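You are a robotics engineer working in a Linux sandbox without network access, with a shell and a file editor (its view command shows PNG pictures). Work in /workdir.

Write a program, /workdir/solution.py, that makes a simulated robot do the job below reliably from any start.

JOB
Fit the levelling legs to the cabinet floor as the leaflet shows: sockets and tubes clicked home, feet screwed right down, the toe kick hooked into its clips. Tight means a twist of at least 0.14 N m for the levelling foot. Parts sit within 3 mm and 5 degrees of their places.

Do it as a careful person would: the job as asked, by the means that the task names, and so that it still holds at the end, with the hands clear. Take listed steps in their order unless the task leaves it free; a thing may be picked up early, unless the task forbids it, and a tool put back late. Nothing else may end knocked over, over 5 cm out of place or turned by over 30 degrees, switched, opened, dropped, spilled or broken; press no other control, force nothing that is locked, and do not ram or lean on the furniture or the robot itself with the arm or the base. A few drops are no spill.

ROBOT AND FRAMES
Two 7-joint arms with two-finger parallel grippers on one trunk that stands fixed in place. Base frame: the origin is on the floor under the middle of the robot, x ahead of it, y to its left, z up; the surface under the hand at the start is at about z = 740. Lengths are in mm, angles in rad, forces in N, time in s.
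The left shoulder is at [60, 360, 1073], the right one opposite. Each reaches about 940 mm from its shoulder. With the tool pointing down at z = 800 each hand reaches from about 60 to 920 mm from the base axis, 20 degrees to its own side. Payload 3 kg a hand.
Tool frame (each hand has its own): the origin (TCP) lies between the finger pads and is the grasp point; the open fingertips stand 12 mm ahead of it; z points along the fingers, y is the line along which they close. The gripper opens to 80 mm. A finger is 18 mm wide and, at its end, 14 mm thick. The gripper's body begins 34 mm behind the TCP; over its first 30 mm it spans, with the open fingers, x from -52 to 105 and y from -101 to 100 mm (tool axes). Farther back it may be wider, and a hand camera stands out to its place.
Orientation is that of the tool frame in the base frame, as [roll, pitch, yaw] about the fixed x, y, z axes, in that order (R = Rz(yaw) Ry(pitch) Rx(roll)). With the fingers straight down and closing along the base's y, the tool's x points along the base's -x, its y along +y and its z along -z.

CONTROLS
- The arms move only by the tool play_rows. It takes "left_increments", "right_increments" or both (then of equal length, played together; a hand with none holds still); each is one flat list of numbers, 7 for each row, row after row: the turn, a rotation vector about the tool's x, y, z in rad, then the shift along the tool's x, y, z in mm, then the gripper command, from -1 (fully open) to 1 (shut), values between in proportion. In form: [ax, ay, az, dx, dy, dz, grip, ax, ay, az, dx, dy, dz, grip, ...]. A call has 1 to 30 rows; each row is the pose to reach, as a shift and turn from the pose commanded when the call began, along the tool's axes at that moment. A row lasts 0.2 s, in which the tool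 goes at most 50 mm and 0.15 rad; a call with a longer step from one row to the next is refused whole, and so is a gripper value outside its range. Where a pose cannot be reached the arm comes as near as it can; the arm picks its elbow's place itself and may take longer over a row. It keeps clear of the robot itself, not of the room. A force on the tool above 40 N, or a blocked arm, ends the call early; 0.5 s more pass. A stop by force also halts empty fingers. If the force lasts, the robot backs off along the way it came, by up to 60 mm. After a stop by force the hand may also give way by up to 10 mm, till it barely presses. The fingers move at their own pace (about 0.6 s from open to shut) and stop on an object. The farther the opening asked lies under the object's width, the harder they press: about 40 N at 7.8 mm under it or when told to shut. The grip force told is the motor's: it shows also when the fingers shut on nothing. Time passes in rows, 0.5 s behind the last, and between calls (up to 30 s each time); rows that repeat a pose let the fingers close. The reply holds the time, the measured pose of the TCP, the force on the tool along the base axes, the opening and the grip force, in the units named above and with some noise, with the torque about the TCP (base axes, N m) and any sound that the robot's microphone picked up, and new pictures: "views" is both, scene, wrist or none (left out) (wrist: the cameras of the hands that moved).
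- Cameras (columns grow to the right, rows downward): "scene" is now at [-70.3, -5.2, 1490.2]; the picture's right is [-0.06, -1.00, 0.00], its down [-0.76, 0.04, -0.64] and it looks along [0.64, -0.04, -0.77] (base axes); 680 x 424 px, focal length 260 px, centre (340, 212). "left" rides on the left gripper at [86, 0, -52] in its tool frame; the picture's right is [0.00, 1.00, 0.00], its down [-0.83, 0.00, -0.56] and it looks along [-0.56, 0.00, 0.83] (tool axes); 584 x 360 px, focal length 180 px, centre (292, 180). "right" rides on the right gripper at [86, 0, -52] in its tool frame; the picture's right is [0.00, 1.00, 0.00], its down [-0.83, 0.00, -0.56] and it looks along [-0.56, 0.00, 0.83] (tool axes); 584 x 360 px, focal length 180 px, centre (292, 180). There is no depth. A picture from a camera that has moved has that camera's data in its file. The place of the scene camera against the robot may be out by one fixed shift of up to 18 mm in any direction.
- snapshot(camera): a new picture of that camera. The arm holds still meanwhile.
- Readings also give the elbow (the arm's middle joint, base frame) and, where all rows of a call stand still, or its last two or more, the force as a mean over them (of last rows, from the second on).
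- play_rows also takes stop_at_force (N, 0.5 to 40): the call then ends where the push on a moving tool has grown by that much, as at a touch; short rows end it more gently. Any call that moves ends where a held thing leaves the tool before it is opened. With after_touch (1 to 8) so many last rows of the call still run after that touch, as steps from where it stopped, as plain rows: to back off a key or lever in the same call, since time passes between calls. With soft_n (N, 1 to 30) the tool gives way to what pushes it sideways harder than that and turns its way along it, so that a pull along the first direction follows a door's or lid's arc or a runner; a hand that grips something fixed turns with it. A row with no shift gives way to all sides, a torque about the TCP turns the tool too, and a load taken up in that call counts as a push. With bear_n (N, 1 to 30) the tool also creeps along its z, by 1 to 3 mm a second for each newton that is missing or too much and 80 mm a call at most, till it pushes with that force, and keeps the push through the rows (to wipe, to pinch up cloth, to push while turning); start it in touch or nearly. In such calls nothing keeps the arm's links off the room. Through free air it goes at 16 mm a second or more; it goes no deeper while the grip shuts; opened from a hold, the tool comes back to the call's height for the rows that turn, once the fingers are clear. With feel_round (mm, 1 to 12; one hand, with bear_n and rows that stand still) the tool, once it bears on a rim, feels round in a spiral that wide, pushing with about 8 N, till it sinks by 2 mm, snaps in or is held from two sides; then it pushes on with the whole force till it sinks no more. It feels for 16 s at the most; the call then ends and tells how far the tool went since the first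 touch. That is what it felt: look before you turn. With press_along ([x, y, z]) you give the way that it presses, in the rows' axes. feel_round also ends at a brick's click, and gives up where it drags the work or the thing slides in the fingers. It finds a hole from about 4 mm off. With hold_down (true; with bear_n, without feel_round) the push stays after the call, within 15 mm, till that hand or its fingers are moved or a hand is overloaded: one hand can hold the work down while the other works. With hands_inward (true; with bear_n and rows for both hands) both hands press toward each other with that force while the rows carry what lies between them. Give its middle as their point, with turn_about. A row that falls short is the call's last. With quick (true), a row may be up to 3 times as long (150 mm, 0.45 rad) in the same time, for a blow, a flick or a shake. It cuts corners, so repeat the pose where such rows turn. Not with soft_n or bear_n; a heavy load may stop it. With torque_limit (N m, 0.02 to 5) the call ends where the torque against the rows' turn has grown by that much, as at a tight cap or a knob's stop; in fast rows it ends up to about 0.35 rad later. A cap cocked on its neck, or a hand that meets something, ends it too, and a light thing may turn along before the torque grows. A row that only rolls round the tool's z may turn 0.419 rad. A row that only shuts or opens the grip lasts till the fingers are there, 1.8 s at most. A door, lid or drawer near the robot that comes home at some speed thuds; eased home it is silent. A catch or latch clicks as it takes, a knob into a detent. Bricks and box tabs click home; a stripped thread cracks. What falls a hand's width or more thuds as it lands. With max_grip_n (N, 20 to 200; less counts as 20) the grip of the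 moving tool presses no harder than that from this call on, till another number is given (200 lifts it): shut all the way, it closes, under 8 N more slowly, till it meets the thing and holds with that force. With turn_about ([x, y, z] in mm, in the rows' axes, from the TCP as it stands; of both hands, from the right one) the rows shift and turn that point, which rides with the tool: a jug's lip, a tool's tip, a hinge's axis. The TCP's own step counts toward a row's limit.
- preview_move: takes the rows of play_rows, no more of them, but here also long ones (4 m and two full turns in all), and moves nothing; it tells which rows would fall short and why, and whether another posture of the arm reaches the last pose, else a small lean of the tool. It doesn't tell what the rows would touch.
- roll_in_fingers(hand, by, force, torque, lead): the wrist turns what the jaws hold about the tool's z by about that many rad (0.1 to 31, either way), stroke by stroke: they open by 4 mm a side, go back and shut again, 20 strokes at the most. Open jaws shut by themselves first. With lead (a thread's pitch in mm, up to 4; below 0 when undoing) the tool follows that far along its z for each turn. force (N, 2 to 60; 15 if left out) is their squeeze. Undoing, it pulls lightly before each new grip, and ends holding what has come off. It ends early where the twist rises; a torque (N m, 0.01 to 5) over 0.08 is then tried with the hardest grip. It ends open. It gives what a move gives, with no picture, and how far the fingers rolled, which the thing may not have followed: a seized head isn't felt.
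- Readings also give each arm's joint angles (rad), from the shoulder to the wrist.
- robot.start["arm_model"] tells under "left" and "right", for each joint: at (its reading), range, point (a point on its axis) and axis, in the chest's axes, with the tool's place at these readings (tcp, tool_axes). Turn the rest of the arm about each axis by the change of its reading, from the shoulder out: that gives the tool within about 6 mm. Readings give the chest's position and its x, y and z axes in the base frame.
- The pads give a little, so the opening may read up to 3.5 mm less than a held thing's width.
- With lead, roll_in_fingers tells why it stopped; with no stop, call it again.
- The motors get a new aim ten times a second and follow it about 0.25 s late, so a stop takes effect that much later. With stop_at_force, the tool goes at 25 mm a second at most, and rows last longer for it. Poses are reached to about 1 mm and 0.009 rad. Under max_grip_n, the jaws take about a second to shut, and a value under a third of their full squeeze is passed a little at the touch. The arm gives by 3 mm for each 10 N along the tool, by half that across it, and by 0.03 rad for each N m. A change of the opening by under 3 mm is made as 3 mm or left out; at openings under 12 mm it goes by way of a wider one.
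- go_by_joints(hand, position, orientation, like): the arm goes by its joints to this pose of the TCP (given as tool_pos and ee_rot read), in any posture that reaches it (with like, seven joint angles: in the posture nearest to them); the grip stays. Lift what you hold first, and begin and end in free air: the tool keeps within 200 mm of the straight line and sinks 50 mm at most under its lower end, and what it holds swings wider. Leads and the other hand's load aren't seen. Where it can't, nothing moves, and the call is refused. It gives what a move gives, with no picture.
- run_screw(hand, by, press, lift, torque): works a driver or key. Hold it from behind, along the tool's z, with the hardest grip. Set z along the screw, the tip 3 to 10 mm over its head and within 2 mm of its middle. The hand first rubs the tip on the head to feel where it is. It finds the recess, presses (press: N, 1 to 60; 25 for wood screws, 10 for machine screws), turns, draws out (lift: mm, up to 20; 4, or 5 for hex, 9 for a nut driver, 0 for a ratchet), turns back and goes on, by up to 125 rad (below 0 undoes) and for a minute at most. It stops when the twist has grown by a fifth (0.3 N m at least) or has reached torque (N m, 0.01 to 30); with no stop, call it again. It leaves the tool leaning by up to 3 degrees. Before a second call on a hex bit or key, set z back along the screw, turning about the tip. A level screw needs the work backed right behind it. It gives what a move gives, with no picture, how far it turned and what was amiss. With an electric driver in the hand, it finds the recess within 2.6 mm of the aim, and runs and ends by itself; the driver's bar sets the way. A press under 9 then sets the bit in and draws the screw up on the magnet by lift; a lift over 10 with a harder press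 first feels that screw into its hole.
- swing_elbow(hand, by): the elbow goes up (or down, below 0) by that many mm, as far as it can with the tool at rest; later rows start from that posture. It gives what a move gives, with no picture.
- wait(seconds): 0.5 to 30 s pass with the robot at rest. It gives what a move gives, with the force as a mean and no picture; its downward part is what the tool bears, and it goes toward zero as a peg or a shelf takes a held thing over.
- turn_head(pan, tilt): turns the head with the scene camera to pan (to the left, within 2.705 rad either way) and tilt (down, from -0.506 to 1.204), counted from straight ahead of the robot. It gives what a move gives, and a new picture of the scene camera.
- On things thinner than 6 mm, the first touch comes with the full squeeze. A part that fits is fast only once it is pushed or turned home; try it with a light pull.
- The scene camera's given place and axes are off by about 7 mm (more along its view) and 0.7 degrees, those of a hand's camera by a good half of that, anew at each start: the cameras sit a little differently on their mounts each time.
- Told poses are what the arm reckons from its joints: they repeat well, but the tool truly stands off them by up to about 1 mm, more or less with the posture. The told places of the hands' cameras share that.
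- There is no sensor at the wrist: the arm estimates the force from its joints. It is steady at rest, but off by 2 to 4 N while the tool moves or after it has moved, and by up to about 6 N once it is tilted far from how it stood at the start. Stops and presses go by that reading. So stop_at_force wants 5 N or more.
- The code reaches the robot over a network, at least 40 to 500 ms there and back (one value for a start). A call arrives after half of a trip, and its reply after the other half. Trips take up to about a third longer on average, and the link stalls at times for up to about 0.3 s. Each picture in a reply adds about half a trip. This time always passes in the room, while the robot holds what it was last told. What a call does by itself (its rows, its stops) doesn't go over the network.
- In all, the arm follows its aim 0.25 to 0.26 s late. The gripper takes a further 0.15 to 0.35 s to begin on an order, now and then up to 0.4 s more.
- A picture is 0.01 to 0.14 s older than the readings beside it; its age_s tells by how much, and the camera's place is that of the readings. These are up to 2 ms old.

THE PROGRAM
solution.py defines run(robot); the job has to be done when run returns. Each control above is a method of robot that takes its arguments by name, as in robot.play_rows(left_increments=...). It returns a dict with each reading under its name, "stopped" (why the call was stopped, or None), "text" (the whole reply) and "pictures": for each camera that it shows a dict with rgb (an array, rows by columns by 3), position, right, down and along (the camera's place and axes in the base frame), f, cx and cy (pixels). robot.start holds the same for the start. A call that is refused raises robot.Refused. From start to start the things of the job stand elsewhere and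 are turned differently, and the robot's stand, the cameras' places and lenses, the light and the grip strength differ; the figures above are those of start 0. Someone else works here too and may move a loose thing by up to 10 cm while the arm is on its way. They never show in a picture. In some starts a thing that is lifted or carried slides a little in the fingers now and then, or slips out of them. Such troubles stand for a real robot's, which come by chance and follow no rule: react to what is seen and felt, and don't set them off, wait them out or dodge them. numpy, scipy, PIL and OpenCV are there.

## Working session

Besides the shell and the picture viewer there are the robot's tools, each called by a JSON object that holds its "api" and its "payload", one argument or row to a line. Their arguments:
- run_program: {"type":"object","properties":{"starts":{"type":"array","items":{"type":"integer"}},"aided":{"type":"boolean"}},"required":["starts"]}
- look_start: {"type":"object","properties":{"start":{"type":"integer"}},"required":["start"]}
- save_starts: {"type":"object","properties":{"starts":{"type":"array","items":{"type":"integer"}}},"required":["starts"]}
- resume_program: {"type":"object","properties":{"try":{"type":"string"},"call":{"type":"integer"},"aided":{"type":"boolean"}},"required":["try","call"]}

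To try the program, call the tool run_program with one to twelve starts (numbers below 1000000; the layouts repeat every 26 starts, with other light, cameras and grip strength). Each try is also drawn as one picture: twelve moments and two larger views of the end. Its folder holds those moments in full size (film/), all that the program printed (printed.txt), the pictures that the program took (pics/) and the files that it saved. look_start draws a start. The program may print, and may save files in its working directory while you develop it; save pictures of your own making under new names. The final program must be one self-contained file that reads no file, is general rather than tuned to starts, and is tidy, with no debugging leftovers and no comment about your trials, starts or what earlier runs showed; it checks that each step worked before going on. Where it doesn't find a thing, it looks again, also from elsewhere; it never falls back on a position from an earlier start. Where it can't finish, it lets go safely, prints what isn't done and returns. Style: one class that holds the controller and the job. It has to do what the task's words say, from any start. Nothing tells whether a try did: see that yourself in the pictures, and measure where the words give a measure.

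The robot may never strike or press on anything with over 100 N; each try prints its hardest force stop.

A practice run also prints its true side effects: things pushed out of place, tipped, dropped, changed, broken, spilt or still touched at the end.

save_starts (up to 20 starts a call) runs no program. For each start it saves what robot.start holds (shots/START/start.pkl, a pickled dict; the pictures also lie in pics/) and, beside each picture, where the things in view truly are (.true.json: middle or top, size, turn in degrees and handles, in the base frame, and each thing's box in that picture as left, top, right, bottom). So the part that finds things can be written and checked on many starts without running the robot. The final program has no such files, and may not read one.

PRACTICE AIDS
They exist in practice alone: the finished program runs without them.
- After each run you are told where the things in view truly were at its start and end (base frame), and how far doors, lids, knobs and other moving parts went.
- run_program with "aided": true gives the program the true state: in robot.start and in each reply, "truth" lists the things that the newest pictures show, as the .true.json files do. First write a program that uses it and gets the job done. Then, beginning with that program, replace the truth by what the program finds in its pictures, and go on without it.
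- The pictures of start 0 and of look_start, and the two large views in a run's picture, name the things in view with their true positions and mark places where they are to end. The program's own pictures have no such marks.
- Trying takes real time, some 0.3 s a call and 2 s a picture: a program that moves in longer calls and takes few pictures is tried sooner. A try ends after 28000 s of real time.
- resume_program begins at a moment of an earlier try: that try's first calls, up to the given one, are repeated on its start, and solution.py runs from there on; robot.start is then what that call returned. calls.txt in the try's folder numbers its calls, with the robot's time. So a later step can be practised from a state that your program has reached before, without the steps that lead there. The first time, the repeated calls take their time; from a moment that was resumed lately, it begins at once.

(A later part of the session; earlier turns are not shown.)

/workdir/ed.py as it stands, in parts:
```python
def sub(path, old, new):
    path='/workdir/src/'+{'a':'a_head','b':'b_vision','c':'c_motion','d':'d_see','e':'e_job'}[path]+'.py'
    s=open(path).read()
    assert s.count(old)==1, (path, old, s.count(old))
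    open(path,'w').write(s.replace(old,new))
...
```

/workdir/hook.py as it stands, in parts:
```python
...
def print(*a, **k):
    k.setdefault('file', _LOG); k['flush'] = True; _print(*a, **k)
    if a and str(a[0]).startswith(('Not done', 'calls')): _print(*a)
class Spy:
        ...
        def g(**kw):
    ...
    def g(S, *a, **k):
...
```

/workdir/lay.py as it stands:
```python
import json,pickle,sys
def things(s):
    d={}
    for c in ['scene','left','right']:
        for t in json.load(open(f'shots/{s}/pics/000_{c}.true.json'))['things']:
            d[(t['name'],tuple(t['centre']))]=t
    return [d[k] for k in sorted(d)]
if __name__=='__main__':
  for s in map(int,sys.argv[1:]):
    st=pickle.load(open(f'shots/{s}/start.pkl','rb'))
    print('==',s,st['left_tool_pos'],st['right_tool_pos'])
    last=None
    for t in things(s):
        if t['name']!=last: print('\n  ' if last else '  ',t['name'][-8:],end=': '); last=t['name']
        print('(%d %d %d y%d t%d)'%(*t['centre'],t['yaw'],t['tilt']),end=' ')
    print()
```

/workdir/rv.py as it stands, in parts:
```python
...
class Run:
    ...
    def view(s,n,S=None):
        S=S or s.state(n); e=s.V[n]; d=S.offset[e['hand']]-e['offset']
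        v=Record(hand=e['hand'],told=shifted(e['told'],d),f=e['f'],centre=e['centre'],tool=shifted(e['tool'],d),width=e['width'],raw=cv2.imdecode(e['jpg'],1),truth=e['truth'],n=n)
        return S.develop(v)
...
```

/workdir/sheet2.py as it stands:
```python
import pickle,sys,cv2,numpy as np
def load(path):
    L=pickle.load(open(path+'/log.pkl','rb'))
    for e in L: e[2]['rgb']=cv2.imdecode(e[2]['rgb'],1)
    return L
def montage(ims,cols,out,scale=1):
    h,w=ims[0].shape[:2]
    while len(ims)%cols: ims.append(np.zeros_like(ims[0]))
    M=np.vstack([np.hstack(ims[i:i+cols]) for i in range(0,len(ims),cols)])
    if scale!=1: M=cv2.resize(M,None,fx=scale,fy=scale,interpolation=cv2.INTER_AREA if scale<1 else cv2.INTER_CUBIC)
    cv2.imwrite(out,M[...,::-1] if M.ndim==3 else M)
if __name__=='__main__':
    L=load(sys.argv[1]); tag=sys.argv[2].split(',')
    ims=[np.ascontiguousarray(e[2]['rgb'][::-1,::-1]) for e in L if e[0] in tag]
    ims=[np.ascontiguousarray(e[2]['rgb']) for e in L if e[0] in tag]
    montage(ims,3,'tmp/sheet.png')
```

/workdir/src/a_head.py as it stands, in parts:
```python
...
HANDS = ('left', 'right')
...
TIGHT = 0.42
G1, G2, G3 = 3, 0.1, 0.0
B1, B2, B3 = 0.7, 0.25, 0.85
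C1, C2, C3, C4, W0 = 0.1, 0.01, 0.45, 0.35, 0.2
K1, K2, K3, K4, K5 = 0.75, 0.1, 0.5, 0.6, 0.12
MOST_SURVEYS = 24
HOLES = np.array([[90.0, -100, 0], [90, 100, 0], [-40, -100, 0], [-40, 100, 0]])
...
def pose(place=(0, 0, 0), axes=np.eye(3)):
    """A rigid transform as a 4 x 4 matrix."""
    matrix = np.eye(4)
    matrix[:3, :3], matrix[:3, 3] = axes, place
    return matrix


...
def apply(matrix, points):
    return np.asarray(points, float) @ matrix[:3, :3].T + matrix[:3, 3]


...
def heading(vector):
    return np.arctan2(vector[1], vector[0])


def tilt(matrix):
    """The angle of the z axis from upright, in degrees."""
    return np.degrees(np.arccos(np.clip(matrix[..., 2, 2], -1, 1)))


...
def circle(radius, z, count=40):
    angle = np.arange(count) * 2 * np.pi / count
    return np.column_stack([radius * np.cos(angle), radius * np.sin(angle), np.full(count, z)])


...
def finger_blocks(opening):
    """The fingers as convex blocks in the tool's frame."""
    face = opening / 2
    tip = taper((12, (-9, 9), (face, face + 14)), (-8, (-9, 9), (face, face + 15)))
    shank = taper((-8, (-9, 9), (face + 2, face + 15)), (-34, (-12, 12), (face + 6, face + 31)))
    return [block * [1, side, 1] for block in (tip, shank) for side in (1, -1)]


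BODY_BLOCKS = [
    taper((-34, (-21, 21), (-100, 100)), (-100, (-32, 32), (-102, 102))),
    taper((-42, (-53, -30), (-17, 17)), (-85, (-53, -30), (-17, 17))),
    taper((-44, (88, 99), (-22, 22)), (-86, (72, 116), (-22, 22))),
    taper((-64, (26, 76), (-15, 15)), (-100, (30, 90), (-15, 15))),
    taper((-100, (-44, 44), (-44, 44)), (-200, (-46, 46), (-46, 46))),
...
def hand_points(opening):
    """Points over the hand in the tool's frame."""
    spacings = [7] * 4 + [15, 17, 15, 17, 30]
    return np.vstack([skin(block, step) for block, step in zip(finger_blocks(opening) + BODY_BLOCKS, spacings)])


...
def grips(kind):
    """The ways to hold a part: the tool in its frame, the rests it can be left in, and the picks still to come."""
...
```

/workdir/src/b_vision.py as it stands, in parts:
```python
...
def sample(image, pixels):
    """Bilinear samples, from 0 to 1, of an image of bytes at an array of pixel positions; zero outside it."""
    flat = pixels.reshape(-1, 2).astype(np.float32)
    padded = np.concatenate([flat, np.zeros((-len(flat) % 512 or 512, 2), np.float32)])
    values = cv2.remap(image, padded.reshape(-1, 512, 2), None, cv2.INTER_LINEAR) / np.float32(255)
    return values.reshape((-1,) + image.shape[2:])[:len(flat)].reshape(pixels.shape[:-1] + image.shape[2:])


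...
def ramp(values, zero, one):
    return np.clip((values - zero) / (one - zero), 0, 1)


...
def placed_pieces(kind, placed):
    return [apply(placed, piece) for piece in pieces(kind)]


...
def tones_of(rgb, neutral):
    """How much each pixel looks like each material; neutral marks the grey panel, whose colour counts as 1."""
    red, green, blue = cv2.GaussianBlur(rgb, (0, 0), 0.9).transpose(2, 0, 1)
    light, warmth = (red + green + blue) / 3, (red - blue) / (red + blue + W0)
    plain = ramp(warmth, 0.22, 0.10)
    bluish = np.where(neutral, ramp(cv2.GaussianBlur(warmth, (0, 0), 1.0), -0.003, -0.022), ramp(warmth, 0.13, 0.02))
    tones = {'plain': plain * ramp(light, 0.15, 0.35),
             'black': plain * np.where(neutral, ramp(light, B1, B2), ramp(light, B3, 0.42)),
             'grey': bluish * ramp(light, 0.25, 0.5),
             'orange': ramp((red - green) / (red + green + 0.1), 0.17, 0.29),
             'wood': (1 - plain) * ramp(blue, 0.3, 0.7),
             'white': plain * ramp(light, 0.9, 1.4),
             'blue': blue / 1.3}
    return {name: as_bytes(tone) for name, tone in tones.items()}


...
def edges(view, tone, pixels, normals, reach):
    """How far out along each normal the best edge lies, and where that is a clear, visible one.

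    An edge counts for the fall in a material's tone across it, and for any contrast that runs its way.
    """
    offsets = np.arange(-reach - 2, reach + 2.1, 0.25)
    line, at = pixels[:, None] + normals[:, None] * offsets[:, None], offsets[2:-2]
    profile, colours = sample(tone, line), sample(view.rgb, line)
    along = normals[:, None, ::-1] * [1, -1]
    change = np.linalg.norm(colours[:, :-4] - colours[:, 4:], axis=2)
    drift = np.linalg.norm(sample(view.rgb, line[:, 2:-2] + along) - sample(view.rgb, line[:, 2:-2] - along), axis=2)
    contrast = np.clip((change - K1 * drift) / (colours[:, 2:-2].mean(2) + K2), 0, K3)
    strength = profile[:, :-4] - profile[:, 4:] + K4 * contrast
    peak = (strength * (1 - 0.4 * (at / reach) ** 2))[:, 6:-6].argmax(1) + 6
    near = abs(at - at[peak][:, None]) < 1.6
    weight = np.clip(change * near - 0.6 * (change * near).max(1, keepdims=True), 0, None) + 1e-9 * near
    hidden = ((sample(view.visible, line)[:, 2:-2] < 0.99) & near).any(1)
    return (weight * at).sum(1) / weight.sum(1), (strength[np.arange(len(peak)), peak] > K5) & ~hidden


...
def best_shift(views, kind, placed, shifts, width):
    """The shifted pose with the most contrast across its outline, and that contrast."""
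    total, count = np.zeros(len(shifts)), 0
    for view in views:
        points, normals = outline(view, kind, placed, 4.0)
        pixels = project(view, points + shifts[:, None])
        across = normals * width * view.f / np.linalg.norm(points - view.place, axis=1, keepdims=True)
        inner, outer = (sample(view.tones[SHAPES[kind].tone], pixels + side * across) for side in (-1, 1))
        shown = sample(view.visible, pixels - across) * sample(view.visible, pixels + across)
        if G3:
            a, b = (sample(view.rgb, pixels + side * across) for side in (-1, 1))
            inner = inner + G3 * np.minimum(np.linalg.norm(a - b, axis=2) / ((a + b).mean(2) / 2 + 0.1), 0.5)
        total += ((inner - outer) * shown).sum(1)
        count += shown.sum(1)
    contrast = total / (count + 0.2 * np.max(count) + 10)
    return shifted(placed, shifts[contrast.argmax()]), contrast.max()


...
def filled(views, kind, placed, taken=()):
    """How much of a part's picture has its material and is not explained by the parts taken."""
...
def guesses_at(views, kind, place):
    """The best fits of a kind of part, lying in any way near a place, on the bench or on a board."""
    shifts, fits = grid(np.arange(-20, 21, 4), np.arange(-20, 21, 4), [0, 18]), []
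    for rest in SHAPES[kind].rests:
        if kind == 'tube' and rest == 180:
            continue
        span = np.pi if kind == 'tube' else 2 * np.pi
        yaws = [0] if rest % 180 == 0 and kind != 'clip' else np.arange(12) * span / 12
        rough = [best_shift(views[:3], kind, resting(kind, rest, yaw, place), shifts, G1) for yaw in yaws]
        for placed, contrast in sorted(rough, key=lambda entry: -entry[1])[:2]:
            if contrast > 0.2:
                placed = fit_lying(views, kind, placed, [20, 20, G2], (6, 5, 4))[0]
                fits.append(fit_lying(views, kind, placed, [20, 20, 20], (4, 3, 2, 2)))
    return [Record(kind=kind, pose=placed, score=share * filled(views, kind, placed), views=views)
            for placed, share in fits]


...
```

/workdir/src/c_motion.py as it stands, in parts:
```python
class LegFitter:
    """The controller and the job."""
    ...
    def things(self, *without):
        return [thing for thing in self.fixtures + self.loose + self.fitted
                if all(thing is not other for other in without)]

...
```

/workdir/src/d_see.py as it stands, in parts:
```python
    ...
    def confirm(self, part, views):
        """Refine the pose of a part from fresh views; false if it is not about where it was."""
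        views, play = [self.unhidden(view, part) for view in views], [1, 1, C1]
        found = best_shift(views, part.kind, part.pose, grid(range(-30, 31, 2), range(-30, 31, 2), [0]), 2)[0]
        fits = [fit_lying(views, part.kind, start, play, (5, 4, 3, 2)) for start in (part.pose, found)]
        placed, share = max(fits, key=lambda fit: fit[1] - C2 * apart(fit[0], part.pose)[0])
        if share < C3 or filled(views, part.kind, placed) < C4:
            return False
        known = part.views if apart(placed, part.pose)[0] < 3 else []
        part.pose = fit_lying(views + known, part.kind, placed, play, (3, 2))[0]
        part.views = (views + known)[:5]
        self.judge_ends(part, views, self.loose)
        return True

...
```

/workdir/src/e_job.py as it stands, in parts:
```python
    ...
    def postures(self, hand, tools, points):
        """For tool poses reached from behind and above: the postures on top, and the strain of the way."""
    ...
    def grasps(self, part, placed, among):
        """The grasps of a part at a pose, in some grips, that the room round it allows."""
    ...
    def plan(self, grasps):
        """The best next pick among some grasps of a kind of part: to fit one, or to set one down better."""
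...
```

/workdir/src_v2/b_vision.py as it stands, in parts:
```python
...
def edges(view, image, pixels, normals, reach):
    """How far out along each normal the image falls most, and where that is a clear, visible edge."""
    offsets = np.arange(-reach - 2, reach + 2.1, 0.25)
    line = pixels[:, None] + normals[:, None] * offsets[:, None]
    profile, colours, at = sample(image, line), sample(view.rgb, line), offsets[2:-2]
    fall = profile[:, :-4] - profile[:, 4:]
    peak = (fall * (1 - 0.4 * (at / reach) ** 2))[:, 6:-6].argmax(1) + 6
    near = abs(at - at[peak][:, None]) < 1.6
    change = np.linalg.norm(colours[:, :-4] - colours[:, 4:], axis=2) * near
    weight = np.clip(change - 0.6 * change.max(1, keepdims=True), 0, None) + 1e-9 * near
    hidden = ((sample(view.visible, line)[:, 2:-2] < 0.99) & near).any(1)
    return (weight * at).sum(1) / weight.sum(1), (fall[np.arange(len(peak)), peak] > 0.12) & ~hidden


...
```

```bash
cd /workdir && sed -n 260,500p src/e_job.py; cat hook.py lg.py rv.py p1.py
```

```text
        self.lift(hand, BENCH_Z + 15 - self.measured(hand)[2, 3], 5, stop_at_force=6)
        self.leave(hand)
        raise Lost

    def bear(self, hand, force, rows, **options):
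        """Push down with a force."""
        down = (self.measured(hand)[:3, :3].T @ -UP).tolist()
        self.play(hand, [np.eye(4)] * rows, bear_n=force, press_along=down, **options)
        self.check_hold(hand)

    def sink(self, hand):
        """Let the held part down under a light push till it goes no farther."""
        for _ in range(8):
            before = self.height(hand)
            self.bear(hand, 8, 10)
            deep = self.height(hand) < SHAPES[self.held[hand].part.kind].rest + 2
            if before - self.height(hand) < 1 or (deep and self.state[hand + '_ft_force'][2] > 6):
                return

    def slide_in(self, hand, seat):
        """Slide the held part lightly into a seat, given as a pose at its foot; false if it will not go."""
        load = self.held[hand]
        load.seat, shape = seat, SHAPES[load.part.kind]
        above = shifted(seat, (shape.entry + 6) * UP) @ np.linalg.inv(load.within)
        for aside in (0, 4, -4):
            if not self.reach(hand, above @ pose([aside, 0, 0])):
                return False
            self.sink(hand)
            if self.height(hand) > shape.entry - 6:
                self.bear(hand, 10, 8, feel_round=4)
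                self.sink(hand)
            if self.height(hand) < shape.rest + 5.5:
                return True
            self.unload(hand)
            self.lift(hand, above[2, 3] - self.measured(hand)[2, 3], 5)
        return False

    def fit(self, hand):
        """Fit the held part to a leg, or else set it down for another try."""
        load = self.held[hand]
        kind = load.part.kind
        finish = {'clip': self.leave, 'foot': self.screw_down}.get(kind, self.click_home)
        for _ in range(2):
            fit = self.best_fit(hand, kind, load.within)
            view = fit and self.carry(hand, fit.angles) and self.look_in_hand(hand)
            if not view or tilt(load.part.pose) > 20:
                break
            self.track_panel(view, load.part)
            load.snaps, load.leg = self.snaps, fit.leg
            if self.slide_in(hand, self.seat(fit.leg, 0, fit.yaw)) and finish(hand):
                self.fitted.append(Record(kind=kind, leg=fit.leg, pose=self.seat(fit.leg, SHAPES[kind].home), views=[]))
                return
            if self.held[hand] is None:
                raise Lost
            self.rise(hand)
        self.put_aside(hand)

    def click_home(self, hand):
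        """Push the held part till it snaps in, or till a light pull shows that it has."""
        for force in (16, 22, 27, 30, 30):
            self.bear(hand, force, 8)
            if self.snaps > self.held[hand].snaps:
                return self.leave(hand)
        self.unload(hand)
        before = self.height(hand)
        self.lift(hand, 6, 0.4, stop_at_force=5)
        return self.height(hand) < before + 3 and self.leave(hand)

    def leave(self, hand):
        self.unload(hand)
        self.let_go(hand)
        return True

    def screw_down(self, hand):
        """Turn the foot in from the middle of its tube till it is tight."""
        self.unload(hand)
        load, self.held[hand] = self.held[hand], None
        self.set_opening(hand, load.width + 14)
        axes = tool_axes(heading(-self.measured(hand)[:3, 0]))
        self.reach(hand, pose(self.seat(load.leg, SHAPES['foot'].rest + 13)[:3, 3], axes))
        rolled, tight = 0.0, False
        while rolled < 45 and not tight:
            self.state = self.robot.roll_in_fingers(hand=hand, by=22, lead=2.5, torque=TIGHT)
            rolled += max(self.state['fingers rolled'], 1)
            tight = 'torque' in (self.state['stopped'] or '')
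        self.opening[hand] = 80.0
        self.withdraw(hand)
        return tight

    def skew_of(self, clip):
        """Look at a fitted clip and give the angle by which its pocket is off the front."""
        hand = 'left' if clip.pose[1, 3] > self.panel.pose[1, 3] else 'right'
        views = [self.look_over(hand, apply(clip.pose, POCKET), yaw, pitch, 200) for yaw, pitch in ((0, 0), (0.5, 0.2))]
        views = [screened(view, [part for part in self.fitted if part.kind == 'foot']) for view in views if view]
        starts = [self.seat(clip.leg, SHAPES['clip'].home, np.pi + skew) for skew in np.arange(-3, 4) * 0.25]
        clip.pose, share = max((fit_outline(views, 'clip', start, [0.3] * 3 + [0.002, 0.002, 0.3], (5, 3, 2, 2))
                                for start in starts), key=lambda entry: entry[1])
        if share < 0.25:
            raise Unfinished('a clip does not show on its tube')
        return heading(self.panel.pose[:3, :3].T @ -clip.pose[:3, 0])

    def nudge(self, tools, opening, width, by=0.0):
        """Close the fingers on a fitted part at the easiest of some tool poses, shift it and let go."""
        ways = [(hand, tool, *self.postures(hand, tool[None], hand_points(opening))) for hand in HANDS for tool in tools]
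        hand, tool, angles, strain = min(ways, key=lambda way: way[3][0])
        if np.isfinite(strain[0]) and self.travel(hand, angles[0]):
            self.set_opening(hand, opening)
            if self.reach(hand, tool @ pose(-BACK_OFF * UP)) and self.reach(hand, tool):
                self.set_opening(hand, width)
                self.glide(hand, shifted(self.measured(hand), by), 1, stop_at_force=15)
                self.set_opening(hand, opening)
            self.withdraw(hand)

    def square_clips(self):
        """Check the fitted clips, and turn a skew pocket to the front by closing the fingers on it."""
        for clip in [part for part in self.fitted if part.kind == 'clip']:
            for _ in range(3):
                if abs(self.skew_of(clip)) < 0.05:
                    break
                front = self.seat(clip.leg, SHAPES['clip'].home)
                axes = tool_axes(heading(-front[:3, 0]), np.radians(30))
                self.nudge([pose(apply(front, POCKET), axes) @ pose(-5 * UP)], 80, 28)

    def hang_kick(self):
        """Take the toe kick by its top edge and lower its hooks into the clips, or else put it back."""
        if self.kick is None:
            raise Lost
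        ends = np.array([self.kick.pose, self.kick_seat(SHAPES['kick'].home)])
        ways = [(hand, hold, *self.postures(hand, ends @ hold, hand_points(40.0))) for hand in HANDS for hold in KICK_HOLDS]
        hand, hold, angles, strain = min(ways, key=lambda way: way[3].max())
        grip = Record(tool=hold, width=12.0, rough=False)
        plan = Record(hand=hand, part=self.kick, tool=self.kick.pose @ hold, grip=grip, opening=40.0, angles=angles[0])
        if not np.isfinite(strain.max()) or not self.pick(plan):
            raise Lost
        for _ in range(3):
            if self.hover(hand, ends[0]):
                self.look_in_hand(hand)
            before = shifted(self.kick_seat(SHAPES['kick'].entry + 6), [-8, 0, 0])
            if (self.hover(hand, before) and self.reach(hand, before @ np.linalg.inv(self.held[hand].within))
                    and self.slide_in(hand, self.kick_seat(0))):
                self.bear(hand, 16, 8)
                self.kick.pose, self.kick.leg = ends[1], None
                self.fitted.append(self.kick)
                self.leave(hand)
                return
            self.rise(hand)
        self.put_aside(hand)

    def centre_kick(self):
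        """Check how the toe kick hangs, and slide it along till it is flush with the panel's sides."""
        for attempt in range(4):
            target = self.kick_seat(70)[:3, 3]
            view = self.look_over('right', target, 0, 0.1 * attempt) or self.look_over('left', target, 0, 0.1 * attempt)
            if view is None:
                continue
            self.track_panel(view)
            home = self.kick_seat(SHAPES['kick'].home)
            placed = best_shift([view], 'kick', home, np.outer(np.arange(-12, 13), home[:3, 0]), 2)[0]
            placed, share = fit_outline([view], 'kick', placed, [3, 1, 1, 0.01, 0.01, 0.01], (5, 4, 3, 2))
            along, *across = (np.linalg.inv(home) @ placed)[:3, 3]
            if share > 0.25 and abs(along) < (1 if attempt < 3 else 2) and np.linalg.norm(across) < 3:
                return
            if share > 0.25:
                self.nudge(shifted(home, along * home[:3, 0]) @ KICK_HOLDS, 40, 0, -along * home[:3, 0])
        raise Unfinished('the toe kick was not seen to sit right in its clips')

    # ------------------------------------------------------------------------ the job

    def advance(self, kind):
        """Make one pick that brings a part of a kind nearer to being fitted."""
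        parts = [part for part in self.loose if part.kind == kind]
        for part in parts if kind == 'tube' else ():
            self.look_into(part)
        plan = (self.plan([grasp for part in parts for grasp in self.grasps(part, part.pose, grips(kind))])
                or self.plan([grasp for part in parts for grasp in self.scoops(part)]))
        if plan is None:
            raise Lost
        if not self.pick(plan):
            plan.part.tries += 1
        elif plan.rest is None:
            self.fit(plan.hand)
        elif not self.set_down(plan.hand, plan.place):
            self.put_aside(plan.hand)

    def fit_all(self, kind, count):
        """Fit every part of a kind, finding the parts anew whenever one is not where it was."""
        for _ in range(4 + 8 * count):
            if len(self.legs_with(kind)) == count:
                return
            try:
                self.hang_kick() if kind == 'kick' else self.advance(kind)
            except Lost as lost:
                self.free_hands()
                self.survey(*lost.args)
                if self.surveys > MOST_SURVEYS or all(thing.kind != kind for thing in self.loose + self.fixtures):
                    break
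        if len(self.legs_with(kind)) < count:
            raise Unfinished(f'{len(self.legs_with(kind))} of {count} {kind} parts are fitted, and none of the later steps')

    def free_hands(self):
        """Set down whatever is still in the fingers, and lift the open hands clear."""
        for hand in [hand for hand in HANDS if hand not in self.parked]:
            self.unload(hand)
            while self.held[hand] and self.width(hand) > 5:
                self.held[hand].width = float(round(self.width(hand)))
                with suppress(Lost):
                    self.put_aside(hand)
            self.held[hand] = None
            self.rise(hand)
            self.set_opening(hand, 80)

    def survey_bench(self):
        for hand in HANDS:
            self.park(hand)
        views = [view for hand in HANDS[::-1] for view in self.calibrate(hand)]
        views = [self.develop(view) for view in views]
        self.find_fixtures(views)
        self.find_kick(views)
        self.loose = self.find_parts(views)
        if self.missing():
            self.survey(*views)

    def work(self):
        try:
            self.survey_bench()
            for kind, count in NEEDED.items():
                self.fit_all(kind, count)
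                self.square_clips()
            self.fit_all('kick', 1)
            self.centre_kick()
        except (Unfinished, self.robot.Refused) as reason:
            print('Not done:', reason)
            self.free_hands()
        for hand in HANDS:
            self.park(hand)


def run(robot):
    LegFitter(robot).work()


# ======================================================================== development hook
import pickle, time, traceback, base64, zlib
np.set_printoptions(precision=1, suppress=True, linewidth=200)
RESUME = None
_LOG = open('log.txt', 'w'); _print = print
def print(*a, **k):
    k.setdefault('file', _LOG); k['flush'] = True; _print(*a, **k)
    if a and str(a[0]).startswith(('Not done', 'calls')): _print(*a)
class Spy:
    def __init__(s, r):
        s.r = r; s.start = r.start; s.Refused = r.Refused; s.n = 0; s.t = 0; s.truth = None; s.trace = open('trace.txt', 'w')
    def __getattr__(s, name):
        f = getattr(s.r, name)
        def g(**kw):
            try: rep = f(**kw); s.n += 1
            except s.r.Refused as e:
                print('   REFUSED', s.n, name, str(e)[:200]); raise
            s.t = rep.get('time', s.t)
            if name == 'snapshot': s.truth = rep.get('truth')
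            else:
                h = kw.get('hand') or ('left' if 'left_increments' in kw else 'right' if 'right_increments' in kw else getattr(s, 'h', 'left')); s.h = h
                extra = [l for l in rep['text'].split('\n') if l and not l.startswith(('left_', 'right_', 'chest', 'head', 'time', 'left joints', 'right joints', 'stops so'))]
                opt = {k: v for k, v in kw.items() if k in ('bear_n', 'feel_round', 'stop_at_force', 'by', 'torque')}
                inc = kw.get(h + '_increments')
                line = '%d %.0fs %s %s %s %s -> %s F%s w%.1f %s' % (s.n, s.t, name, h[0], opt or '', '%dx%s' % (len(inc) // 7, np.array(inc[-4:])) if inc else '', rep[h + '_tool_pos'], rep[h + '_ft_force'], rep[h + '_width'], extra or '')
                print(line, file=s.trace, flush=True)
                if (rep['stopped'] and (not opt or 'limit' in rep['stopped'])) or any(w in rep['text'] for w in ('thud', 'crack', 'fell short', 'short of')): print('   !!', line[:420])
            return rep
        return g
VIEWS = []
def _err(S, kind, placed):
    T = [t for t in (S.robot.truth or []) if t['name'].endswith(kind if kind != 'kick' else 'board')]
    if not T: return ''
    c = apply(placed, [10.3, 0, 0]) if kind == 'clip' else apply(placed, [0, 5, 0]) if kind == 'kick' else placed[:3, 3]
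    t = min(T, key=lambda t: np.linalg.norm(c - t['centre']))
    e = 'err%s dt%.0f' % (c - t['centre'], tilt(placed) - t['tilt'])
    if kind == 'clip': e += ' dyaw%.0f' % ((np.degrees(heading(placed[:3, 0])) - t['yaw'] + 270) % 360 - 180)
    return e
def _wrap(name, after=None, before=None):
    if not hasattr(LegFitter, name): return
    f = getattr(LegFitter, name)
    def g(S, *a, **k):
        if before: before(S, *a)
        t0 = time.process_time()
        try: r = f(S, *a, **k)
        except Lost:
            print('  [%d] %s LOST' % (S.robot.n, name)); raise
        if after:
            m = after(S, r, *a)
            if m is not None:
                m = '  [%d %.0fs] %s %s' % (S.robot.n, S.robot.t, name, m); print(m, flush=True); print(m, file=S.robot.trace, flush=True)
        return r
    setattr(LegFitter, name, g)
def _keep(S, v, hand):
    VIEWS.append(dict(n=S.robot.n, hand=hand, told=v.told, f=v.f, centre=v.centre, tool=v.tool, width=v.width, offset=S.offset[hand].copy(),
                      jpg=cv2.imencode('.png', v.raw)[1], truth=S.robot.truth))
def _dump(S, *a):
    keep = [(t, t.views) for t in S.things() + [S.kick] if hasattr(t, 'views')]
    for t, _ in keep: t.views = []
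    pickle.dump({k: v for k, v in vars(S).items() if k != 'robot'}, open('state_%04d.pkl' % S.robot.n, 'wb'))
    for t, v in keep: t.views = v
def _pl(S, p, *a):
    if p is None: return 'NONE'
    return '%s %s at%s t%d lean%d gap%d cost%.0f -> %s' % (p.hand + ' ROUGH' * p.grip.rough, p.part.kind, p.part.pose[:3, 3].round(), tilt(p.part.pose), 180 - tilt(p.tool), p.gap, p.cost,
        'rest t%d lean%d at%s' % (tilt(p.rest.pose), 180 - tilt(p.place.pose @ p.grip.tool), p.place.pose[:2, 3].round()) if p.rest else 'fit')
_wrap('look', lambda S, v, hand: _keep(S, v, hand))
_wrap('plan', _pl, _dump)
_wrap('hang_kick', lambda S, r: str(r), _dump)
_wrap('find_parts', lambda S, r, v: ' '.join('%s%d' % (p.kind[0], tilt(p.pose)) + ('v%.0f' % p.vote if p.kind == 'tube' else '') for p in r), _dump)
_wrap('calibrate', lambda S, r, h: '%s off%s mount%s panel%s' % (h, S.offset[h], S.mount[h] * [1, 1, 1, 1e3, 1e3, 1e3], S.panel.pose[:3, 3]))
_wrap('confirm', lambda S, r, p, v: '%s %s t%d v%.1f %s' % (r, p.kind, tilt(p.pose), getattr(p, 'vote', 0), _err(S, p.kind, p.pose)))
_wrap('undisturbed', lambda S, r, v: None if r else 'False')
_wrap('pick', lambda S, r, p: None if r else 'False')
_wrap('travel', lambda S, r, *a: None if r else 'False')
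_wrap('reach', lambda S, r, *a: None if r else 'False')
def _ih(S, r, h):
    L = S.held[h]
    if r is None: return 'None w%.1f' % S.state[h + '_width']
    m = getattr(S, '_w0', np.eye(4)); d = apart(m, L.within)
    VIEWS[-1].update(kind=L.part.kind, nominal=m, found=L.within)
    return 'moved%s %.1fdeg w%.1f %s' % (L.within[:3, 3] - m[:3, 3], d[1], S.state[h + '_width'], _err(S, L.part.kind, L.part.pose))
_wrap('look_in_hand', _ih, lambda S, h: setattr(S, '_w0', S.held[h].within))
_wrap('slide_in', lambda S, r, h, f: '%s h%.1f off%s' % (r, S.height(h), (S.measured(h) @ S.held[h].within)[:2, 3] - f[:2, 3]))
_wrap('skew_of', lambda S, r, c: '%.1fdeg %s' % (np.degrees(r), _err(S, 'clip', c.pose)))
_wrap('set_down', lambda S, r, *a: None if r else 'False')
for _n in ('click_home', 'screw_down', 'put_aside', 'free_hands'): _wrap(_n, lambda S, r, *a: str(r))
def run(robot):
    spy = Spy(robot)
    if RESUME:
        S = LegFitter.__new__(LegFitter); vars(S).update(pickle.loads(zlib.decompress(base64.b64decode(RESUME[1])))); S.robot = spy; spy.n = RESUME[0]
        LegFitter.survey_bench = lambda S: None
    else: S = LegFitter(spy)
    try: S.work()
    except Exception: traceback.print_exc(file=_LOG); _print(traceback.format_exc()[-400:])
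    _dump(S); pickle.dump(VIEWS, open('views.pkl', 'wb'))
    print('calls', spy.n, 'views', len(VIEWS), 'time %.0f' % spy.t, 'cpu %.0f' % time.process_time())
import sys,re
# lg.py run [from [to]] : log without routine successes
d=sys.argv[1]; a=int(sys.argv[2]) if len(sys.argv)>2 else 0; b=int(sys.argv[3]) if len(sys.argv)>3 else 99999
n=0
for l in open('runs/%s/log.txt'%d):
    m=re.match(r'\s*(?:\[|!! |REFUSED )(\d+)',l)
    if m: n=int(m.group(1))
    if not a<=n<=b: continue
    if re.search(r'click_home True|slide_in True|screw_down True|calibrate|free_hands|put_aside None',l): continue
    l=re.sub(r' \d+s\]',']',l.strip()); l=re.sub(r'\s+',' ',l).replace('[ ','[')
    print(l[:int(__import__('os').environ.get('W',170))])
import pickle,time,sys,glob,re,os
exec(''.join(open('src/%s.py'%n).read() for n in('a_head','b_vision','c_motion','d_see','e_job')))
from sheet2 import montage
np.set_printoptions(precision=2,suppress=True,linewidth=190)
class Run:
        s.path=path; s.V={v['n']:v for v in pickle.load(open(path+'/views.pkl','rb'))}
        s.ns=sorted(int(re.search(r'state_(\d+)',p).group(1)) for p in glob.glob(path+'/state_*'))
    def state(s,n):
        m=max([k for k in s.ns if k<=n] or [s.ns[0]]); S=LegFitter.__new__(LegFitter); vars(S).update(pickle.load(open(s.path+'/state_%04d.pkl'%m,'rb'))); return S
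    def view(s,n,S=None):
        S=S or s.state(n); e=s.V[n]; d=S.offset[e['hand']]-e['offset']
        v=Record(hand=e['hand'],told=shifted(e['told'],d),f=e['f'],centre=e['centre'],tool=shifted(e['tool'],d),width=e['width'],raw=cv2.imdecode(e['jpg'],1),truth=e['truth'],n=n)
        return S.develop(v)
def draw(v,items,z=1,gain=150):
    im=cv2.resize(np.clip(v.rgb*(gain/127.5),0,255).astype(np.uint8),None,fx=z,fy=z,interpolation=cv2.INTER_CUBIC)
    for i,(k,p) in enumerate(items):
        for u in project(v,outline(v,k,p,3)[0]):
            if abs(u).max()<2000: cv2.circle(im,tuple(np.round((u+.5)*z-.5).astype(int).tolist()),0,[(0,255,0),(255,0,255),(0,200,255)][i%3],-1)
    return im
def crop(v,at,items,r=60,z=3,gain=150):
    u=project(v,np.array(at,float)); M=np.array([[1,0,z*r-u[0]*z],[0,1,z*r-u[1]*z]])
    return cv2.warpAffine(draw(v,items,z,gain),M,(2*r*z,2*r*z))
import os
exec(open('vt.py').read())
for s in ([int(a) for a in sys.argv[1:]] or DATA):
    S=LegFitter(Fake(s)); S.fixtures,S.loose=pickle.load(open('tmp/found%d.pkl'%s,'rb')); S.panel=S.fixtures[0]; K=os.environ.get('K','socket,tube,clip,foot').split(',')
    print('==',s); t0=time.time()
    for kind in NEEDED:
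        if kind not in K:
            S.loose=[q for q in S.loose if q.kind!=kind]; S.fitted+=[Record(kind=kind,leg=l,pose=S.seat(l,SHAPES[kind].home)) for l in S.open_legs(kind)]; continue
        out=[]
        for _ in range(14):
            if not S.open_legs(kind): break
            Q=[q for q in S.loose if q.kind==kind]; p=S.plan([g for q in Q for g in S.grasps(q,q.pose,grips(kind))]) or S.plan([g for q in Q for g in S.scoops(q)])
            if p is None: out.append('NONE'); break
            txt='%s%d/%d g%d c%.0f'%(p.hand[0]+'ROUGH%d'%p.grip.width*p.grip.rough,tilt(p.part.pose),180-tilt(p.tool),p.gap,p.cost)
            if p.rest is None:
                f=S.best_fit(p.hand,kind,np.linalg.inv(p.grip.tool)); S.loose=[q for q in S.loose if q is not p.part]
                S.fitted.append(Record(kind=kind,leg=f.leg,pose=S.seat(f.leg,SHAPES[kind].home))); out.append(txt+'>L%d'%f.leg)
            else:
                p.part.pose=p.place.pose; out.append(txt+'>r%d/%d'%(tilt(p.rest.pose),180-tilt(p.rest.pose@p.grip.tool)))
        print('  ',kind,' | '.join(out))
    print('   %.0fs'%(time.time()-t0),flush=True)
```

```bash
cd /workdir && cat ed.py && cp -r src src_v3 && python3 - <<'E'
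from ed import *
sub('a','''G1, G2, G3 = 3, 0.1, 0.0
B1, B2, B3 = 0.7, 0.25, 0.85
C1, C2, C3, C4, W0 = 0.1, 0.01, 0.45, 0.35, 0.2
K1, K2, K3, K4, K5 = 0.75, 0.1, 0.5, 0.6, 0.12
''','')
sub('b','red + blue + W0','red + blue + 0.2')
sub('b','ramp(light, B1, B2), ramp(light, B3, 0.42)','ramp(light, 0.7, 0.25), ramp(light, 0.85, 0.42)')
sub('b','(change - K1 * drift) / (colours[:, 2:-2].mean(2) + K2), 0, K3)','(change - 0.75 * drift) / (colours[:, 2:-2].mean(2) + 0.1), 0, 0.5)')
sub('b','K4 * contrast','0.6 * contrast')
sub('b','peak] > K5)','peak] > 0.12)')
sub('b','''        if G3:
            a, b = (sample(view.rgb, pixels + side * across) for side in (-1, 1))
            inner = inner + G3 * np.minimum(np.linalg.norm(a - b, axis=2) / ((a + b).mean(2) / 2 + 0.1), 0.5)
''','')
sub('b','shifts, G1)','shifts, 3)')
sub('b','[20, 20, G2]','[20, 20, 0.1]')
sub('d','[1, 1, C1]','[1, 1, 0.1]')
sub('d','fit[1] - C2 *','fit[1] - 0.01 *')
sub('d','share < C3 or filled(views, part.kind, placed) < C4','share < 0.45 or filled(views, part.kind, placed) < 0.35')
E
grep -nE '\b[KCBGW][0-5]\b' src/*.py; cat vt.py | head -80; ls runs | tail -30; du -sh runs
```

```text
def sub(path, old, new):
    path='/workdir/src/'+{'a':'a_head','b':'b_vision','c':'c_motion','d':'d_see','e':'e_job'}[path]+'.py'
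    s=open(path).read()
    assert s.count(old)==1, (path, old, s.count(old))
    open(path,'w').write(s.replace(old,new))
def method(path, name, new):
    """replace a method or function by name"""
    import re
    path='/workdir/src/'+{'a':'a_head','b':'b_vision','c':'c_motion','d':'d_see','e':'e_job'}[path]+'.py'
    s=open(path).read()
    m=re.search(r'^( *)def %s\(.*?\n(?=\n\1(?:def |@|# -)|\n\n\S|\Z)'%name, s, re.S|re.M)
    assert m, name
    open(path,'w').write(s[:m.start()]+new.lstrip('\n')+s[m.end():])
import pickle,time,sys
exec(''.join(open('src/%s.py'%n).read() for n in('a_head','b_vision','c_motion','d_see','e_job')))
from sheet2 import load,montage
from lay import things
DATA={0:'runs/010_start0',1:'runs/010_start1',**{s:'runs/011_start%d'%s for s in [4,5,8,9,10,12,14,19,25]}}
np.set_printoptions(precision=2,suppress=True,linewidth=190)
class Fake:
    def __init__(s,n): s.start=pickle.load(open(f'shots/{n}/start.pkl','rb'))
def mk(S,e):
    h=e[1]; S.state=dict(S.state); S.state[h+'_tool_pos']=e[4][:3,3]; S.state[h+'_ee_rot']=Rotation.from_matrix(e[4][:3,:3]).as_euler('xyz'); S.state[h+'_width']=e[5]
    return S.view_of(h,e[2])
def setup(s):
    L=load(DATA[s]); C=pickle.load(open('tmp/cal2.pkl','rb'))
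    c=np.array([t for t in things(s) if 'panel' in t['name']][0]['centre'])+[0,0,9]
    S=LegFitter(Fake(s)); S.panel=Record(kind='panel',pose=pose(c)); S.fixtures=[S.panel,Record(kind='jig',pose=pose(c))]; V=[]
    for h in HANDS:
        P,S.mount[h],S.white[h]=C[s,h]; S.offset[h]=c-P[:3,3]
        V+=[mk(S,e) for e in L if e[1]==h]
    S.find_fixtures(V); S.find_kick(V)
    return S,V,c
def draw(v,items,z=1):
    im=cv2.resize(np.clip(v.rgb*150,0,255).astype(np.uint8),None,fx=z,fy=z,interpolation=cv2.INTER_CUBIC)
    for k,p in items:
        for u in project(v,outline(v,k,p,2.0 if z>1 else 3)[0]):
            if abs(u).max()<2000: cv2.circle(im,tuple(np.round((u+.5)*z-.5).astype(int).tolist()),0,(0,255,0),-1)
    return im
def crops(vs,at,items,tone,n=4,r=50,z=3):
    a=[];b=[]
    for v in best_views(vs,np.array(at,float),n):
        u=project(v,np.array(at,float)); M=np.array([[1,0,z*r-u[0]*z],[0,1,z*r-u[1]*z]])
        a.append(cv2.warpAffine(draw(v,items,z),M,(2*r*z,2*r*z)))
        t=(np.dstack([v.tones[tone]]*2+[1-v.visible])*255).astype(np.uint8)
        b.append(cv2.warpAffine(cv2.resize(t,None,fx=z,fy=z),M,(2*r*z,2*r*z)))
    pad=[np.zeros((2*r*z,2*r*z,3),np.uint8)]*(n-len(a))
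    return a+pad+b+pad
def centre(p): return apply(p.pose,[10.3,0,0]) if p.kind=='clip' else p.pose[:3,3]
def compare(F,T):
    T=[t for t in T if any(k in t['name'][-6:] for k in NEEDED)]; used=set(); errs=[]
    for t in T:
        k=t['name'].split()[-1]; d=[np.linalg.norm(centre(p)-t['centre'])+(0 if p.kind==k else 99) for p in F]; i=int(np.argmin(d))
        if d[i]>15: print('  MISSING',k,t['centre'],t['tilt']); continue
        used.add(i); p=F[i]; dt=tilt(p.pose)-t['tilt']
        dy=(np.degrees(heading(p.pose[:3,0]))-t['yaw']+90+180)%360-180 if k=='clip' else 0
        x=''
        if k=='tube': x='/v%.1f'%(p.vote*(1 if t['tilt']<45 or np.cos(heading(p.pose[:3,2])-np.radians(t['yaw']))<0 else -1))
        errs.append('%s%.1f/%.0f%s'%(k[0],d[i],dy if k=='clip' else dt,x))
    print('  ',' '.join(errs))
    for i,p in enumerate(F):
        if i not in used: print('  FALSE',p.kind,centre(p),round(tilt(p.pose)))
010_start0
010_start1
011_start10
011_start12
011_start14
011_start19
011_start25
011_start4
011_start5
011_start8
011_start9
012_start0
013_start1
013_start25
013_start6
014_start25
015_start25
016_start25
017_start10
017_start11
017_start12
017_start13
017_start14
017_start2
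017_start3
017_start4
017_start5
017_start7
017_start8
017_start9
2.8G	runs
```

```bash
cd /workdir && for r in 4 3; do echo == $r; W=150 python3 lg.py 017_start$r | tail -32; done
```

```text
== 4
[1144] plan NONE
[1144] plan NONE
[1175] find_parts f0 f0 c0 c0 f0 f0 t88v0
[1178] confirm False tube t88 v0.0 err[1.4 -1.9 -0.9] dt-2
[1180] confirm False tube t88 v0.0 err[1.4 -1.9 -0.9] dt-2
[1182] confirm True tube t89 v0.9 err[-4.4 -1.3 -2.5] dt-0
[1184] confirm True tube t90 v1.5 err[2.6 -2.6 -3.2] dt0
[1184] plan NONE
[1184] plan NONE
[1215] find_parts f0 f0 c0 c0 f0 f0 t89v0
[1218] confirm False tube t89 v0.0 err[1.2 -2.2 -0.9] dt-0
[1220] confirm False tube t89 v0.0 err[1.2 -2.2 -0.9] dt-0
[1222] confirm True tube t89 v0.8 err[-6. -0.9 -1.7] dt-0
[1224] confirm True tube t89 v2.0 err[1.6 -2.6 -2.2] dt-0
[1224] plan NONE
[1224] plan NONE
[1255] find_parts f0 c0 c0 f0 f0 t90v0 f0
[1258] confirm True tube t89 v1.0 err[-5.2 -0.5 -2.1] dt-0
[1260] confirm False tube t89 v1.0 err[-5.2 -0.5 -2.1] dt-0
[1262] confirm True tube t90 v1.9 err[-4.6 -1. -3. ] dt0
[1262] plan NONE
[1262] plan NONE
[1293] find_parts f0 c0 f0 c0 f0 f0 t89v0
[1296] confirm False tube t89 v0.0 err[1.3 -2.1 -1.1] dt-0
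[1298] confirm False tube t89 v0.0 err[1.3 -2.1 -1.1] dt-0
[1300] confirm True tube t90 v0.7 err[1.2 -2.2 -1.1] dt0
[1302] confirm True tube t90 v1.8 err[1.2 -2.2 -1.1] dt0
[1302] plan NONE
[1302] plan NONE
[1333] find_parts c0 f0 c0 f0 f0 t90v0 f0
Not done: 3 of 4 tube parts are fitted, and none of the later steps
calls 1335 views 507 time 2565 cpu 236
== 3
[1287] look_in_hand None w47.6
[1289] look_in_hand moved[0.2 -0. 0.3] 1.1deg w47.6 err[0.6 0.9 -0. ] dt-0
[1294] plan left foot at[718. 43. 778.] t0 lean0 gap12 cost3 -> fit
[1299] confirm True foot t0 v0.0 err[-0.2 1.1 -1.4] dt1
[1306] look_in_hand None w47.6
[1308] look_in_hand moved[-0.6 -0. -0.6] 0.3deg w47.6 err[0.3 0.2 -1.3] dt-1
[1313] plan left foot at[718. 43. 778.] t0 lean0 gap12 cost3 -> fit
[1318] confirm True foot t1 v0.0 err[-0.4 1. -1.4] dt1
[1325] look_in_hand None w47.9
[1327] look_in_hand moved[-0.1 -0. -0.1] 0.1deg w47.9 err[0.2 -0.3 -1.6] dt-1
[1332] plan left foot at[718. 43. 778.] t0 lean0 gap12 cost3 -> fit
[1337] confirm True foot t0 v0.0 err[-0.3 1.3 -1.2] dt1
[1344] look_in_hand None w47.6
[1346] look_in_hand moved[-0.3 -0. -0.4] 0.1deg w47.6 err[0.2 -0. -1.3] dt-1
[1351] plan left foot at[718. 43. 778.] t0 lean0 gap12 cost3 -> fit
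[1356] confirm True foot t0 v0.0 err[-0.1 1. -1.6] dt1
[1364] look_in_hand None w47.6
[1366] look_in_hand moved[-0.6 -0. -0.5] 0.8deg w47.6 err[0. 0.3 -1.5] dt-0
[1371] plan left foot at[718. 43. 778.] t0 lean0 gap12 cost3 -> fit
[1376] confirm True foot t1 v0.0 err[-0. 1. -1.1] dt1
[1383] look_in_hand None w47.9
[1385] look_in_hand moved[-0.4 -0. -0.3] 0.5deg w47.9 err[-0.1 0.4 -1.6] dt-0
[1390] plan left foot at[718. 43. 778.] t0 lean0 gap12 cost3 -> fit
[1395] confirm True foot t0 v0.0 err[-0.5 1.3 -0.6] dt1
[1402] look_in_hand None w47.6
[1404] look_in_hand moved[0.1 -0. 0.1] 0.8deg w47.6 err[-0. 0.7 -0.8] dt-0
[1409] plan left foot at[718. 43. 778.] t0 lean0 gap12 cost3 -> fit
[1414] confirm True foot t0 v0.0 err[-0.4 1.1 -1.2] dt1
[1421] look_in_hand None w47.6
[1423] look_in_hand moved[-0.3 -0. -0.4] 0.2deg w47.6 err[0.2 0.4 -1.3] dt-1
Not done: 0 of 4 foot parts are fitted, and none of the later steps
calls 1431 views 358 time 3769 cpu 409
```

```bash
cd /workdir && grep -n "NONE" runs/017_start*/log.txt | awk -F: '{print $1}' | uniq -c; for r in 3 4 8 9 14; do grep -m1 NONE runs/017_start$r/log.txt; done; cat > pd.py <<'E'
from rv import *
import cv2
def topview(S,tools=(),z=1.0):
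    im=np.full((int(720*z),int(1300*z),3),60,np.uint8)
    f=lambda P:np.round(np.column_stack([(650-P[:,1])*z,(1080-P[:,0])*z])).astype(np.int32)
    col=dict(panel=(150,150,150),jig=(90,60,30),rack=(170,130,80),leaflet=(230,230,230),kick=(200,200,255),holder=(90,60,30),socket=(0,0,0),tube=(30,30,90),clip=(255,140,0),foot=(100,130,200))
    for t in sorted(S.things(),key=lambda t:t.pose[2,3]):
        for p in placed_pieces(t.kind,t.pose):
            h=cv2.convexHull(f(p)); cv2.fillConvexPoly(im,h,col[t.kind]); cv2.polylines(im,[h],True,(255,255,255),1)
        if t.kind=='tube': cv2.circle(im,tuple(f(apply(t.pose,[[0,0,36]]))[0].tolist()),4,(0,255,0),-1)
    for tool,op in tools:
        for b in finger_blocks(op)+BODY_BLOCKS[:3]: cv2.polylines(im,[cv2.convexHull(f(apply(tool,b)))],True,(255,0,0),1)
    return im
def load(r,n):
    S=LegFitter.__new__(LegFitter); ns=sorted(int(re.search(r'state_(\d+)',p).group(1)) for p in glob.glob('runs/%s/state_*'%r))
    m=max(k for k in ns if k<=n); vars(S).update(pickle.load(open('runs/%s/state_%04d.pkl'%(r,m),'rb'))); return S
if __name__=='__main__':
    ims=[]
    for a in sys.argv[1:]:
        r,n,kind=a.split(':'); S=load(r,int(n)); ims.append(topview(S,z=0.8))
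        print('==',a,'failed',len(S.failed_grasps))
        for p in S.loose:
            if p.kind!=kind: continue
            G=S.grasps(p,p.pose,grips(kind)); print(p.pose[:3,3],tilt(p.pose).round(),np.degrees(heading(p.pose[:3,2 if kind!='clip' else 0])).round(),'grasps',len(G),{k:sum(g.grip.picks==k for g in G) for k in range(4)})
            for h in HANDS:
                if G:
                    st=S.postures(h,np.array([g.tool for g in G]),hand_points(80.0))[1]
                    print('   ',h,{k:(sum(g.grip.picks==k and np.isfinite(s) for g,s in zip(G,st))) for k in range(4)}, st.min().round(1))
            t0=time.time(); print('   plan',S.plan(G) is not None, round(time.time()-t0,1))
    cv2.imwrite('tmp/o.png',np.vstack(ims)[:,:,::-1])
E
```

```text
      6 runs/017_start13/log.txt
      1 runs/017_start14/log.txt
     17 runs/017_start3/log.txt
     46 runs/017_start4/log.txt
  [437 1143s] plan NONE
  [475 1036s] plan NONE
  [382 832s] plan NONE
```

```bash
cd /workdir && grep -m2 NONE runs/017_start13/log.txt; python3 pd.py 017_start3:437:clip 017_start4:475:tube 017_start14:382:clip
```

```text
  [468 1155s] plan NONE
  [468 1155s] plan NONE
== 017_start3:437:clip failed 0
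[ 580.89 -305.03  747.96] 0.0 83.0 grasps 0 {0: 0, 1: 0, 2: 0, 3: 0}
   plan False 0.0
== 017_start4:475:tube failed 0
[502.55 278.66 752.18] 90.0 163.0 grasps 0 {0: 0, 1: 0, 2: 0, 3: 0}
   plan False 0.0
== 017_start14:382:clip failed 0
[ 585.72 -230.73  747.87] 1.0 157.0 grasps 0 {0: 0, 1: 0, 2: 0, 3: 0}
   plan False 0.0
```

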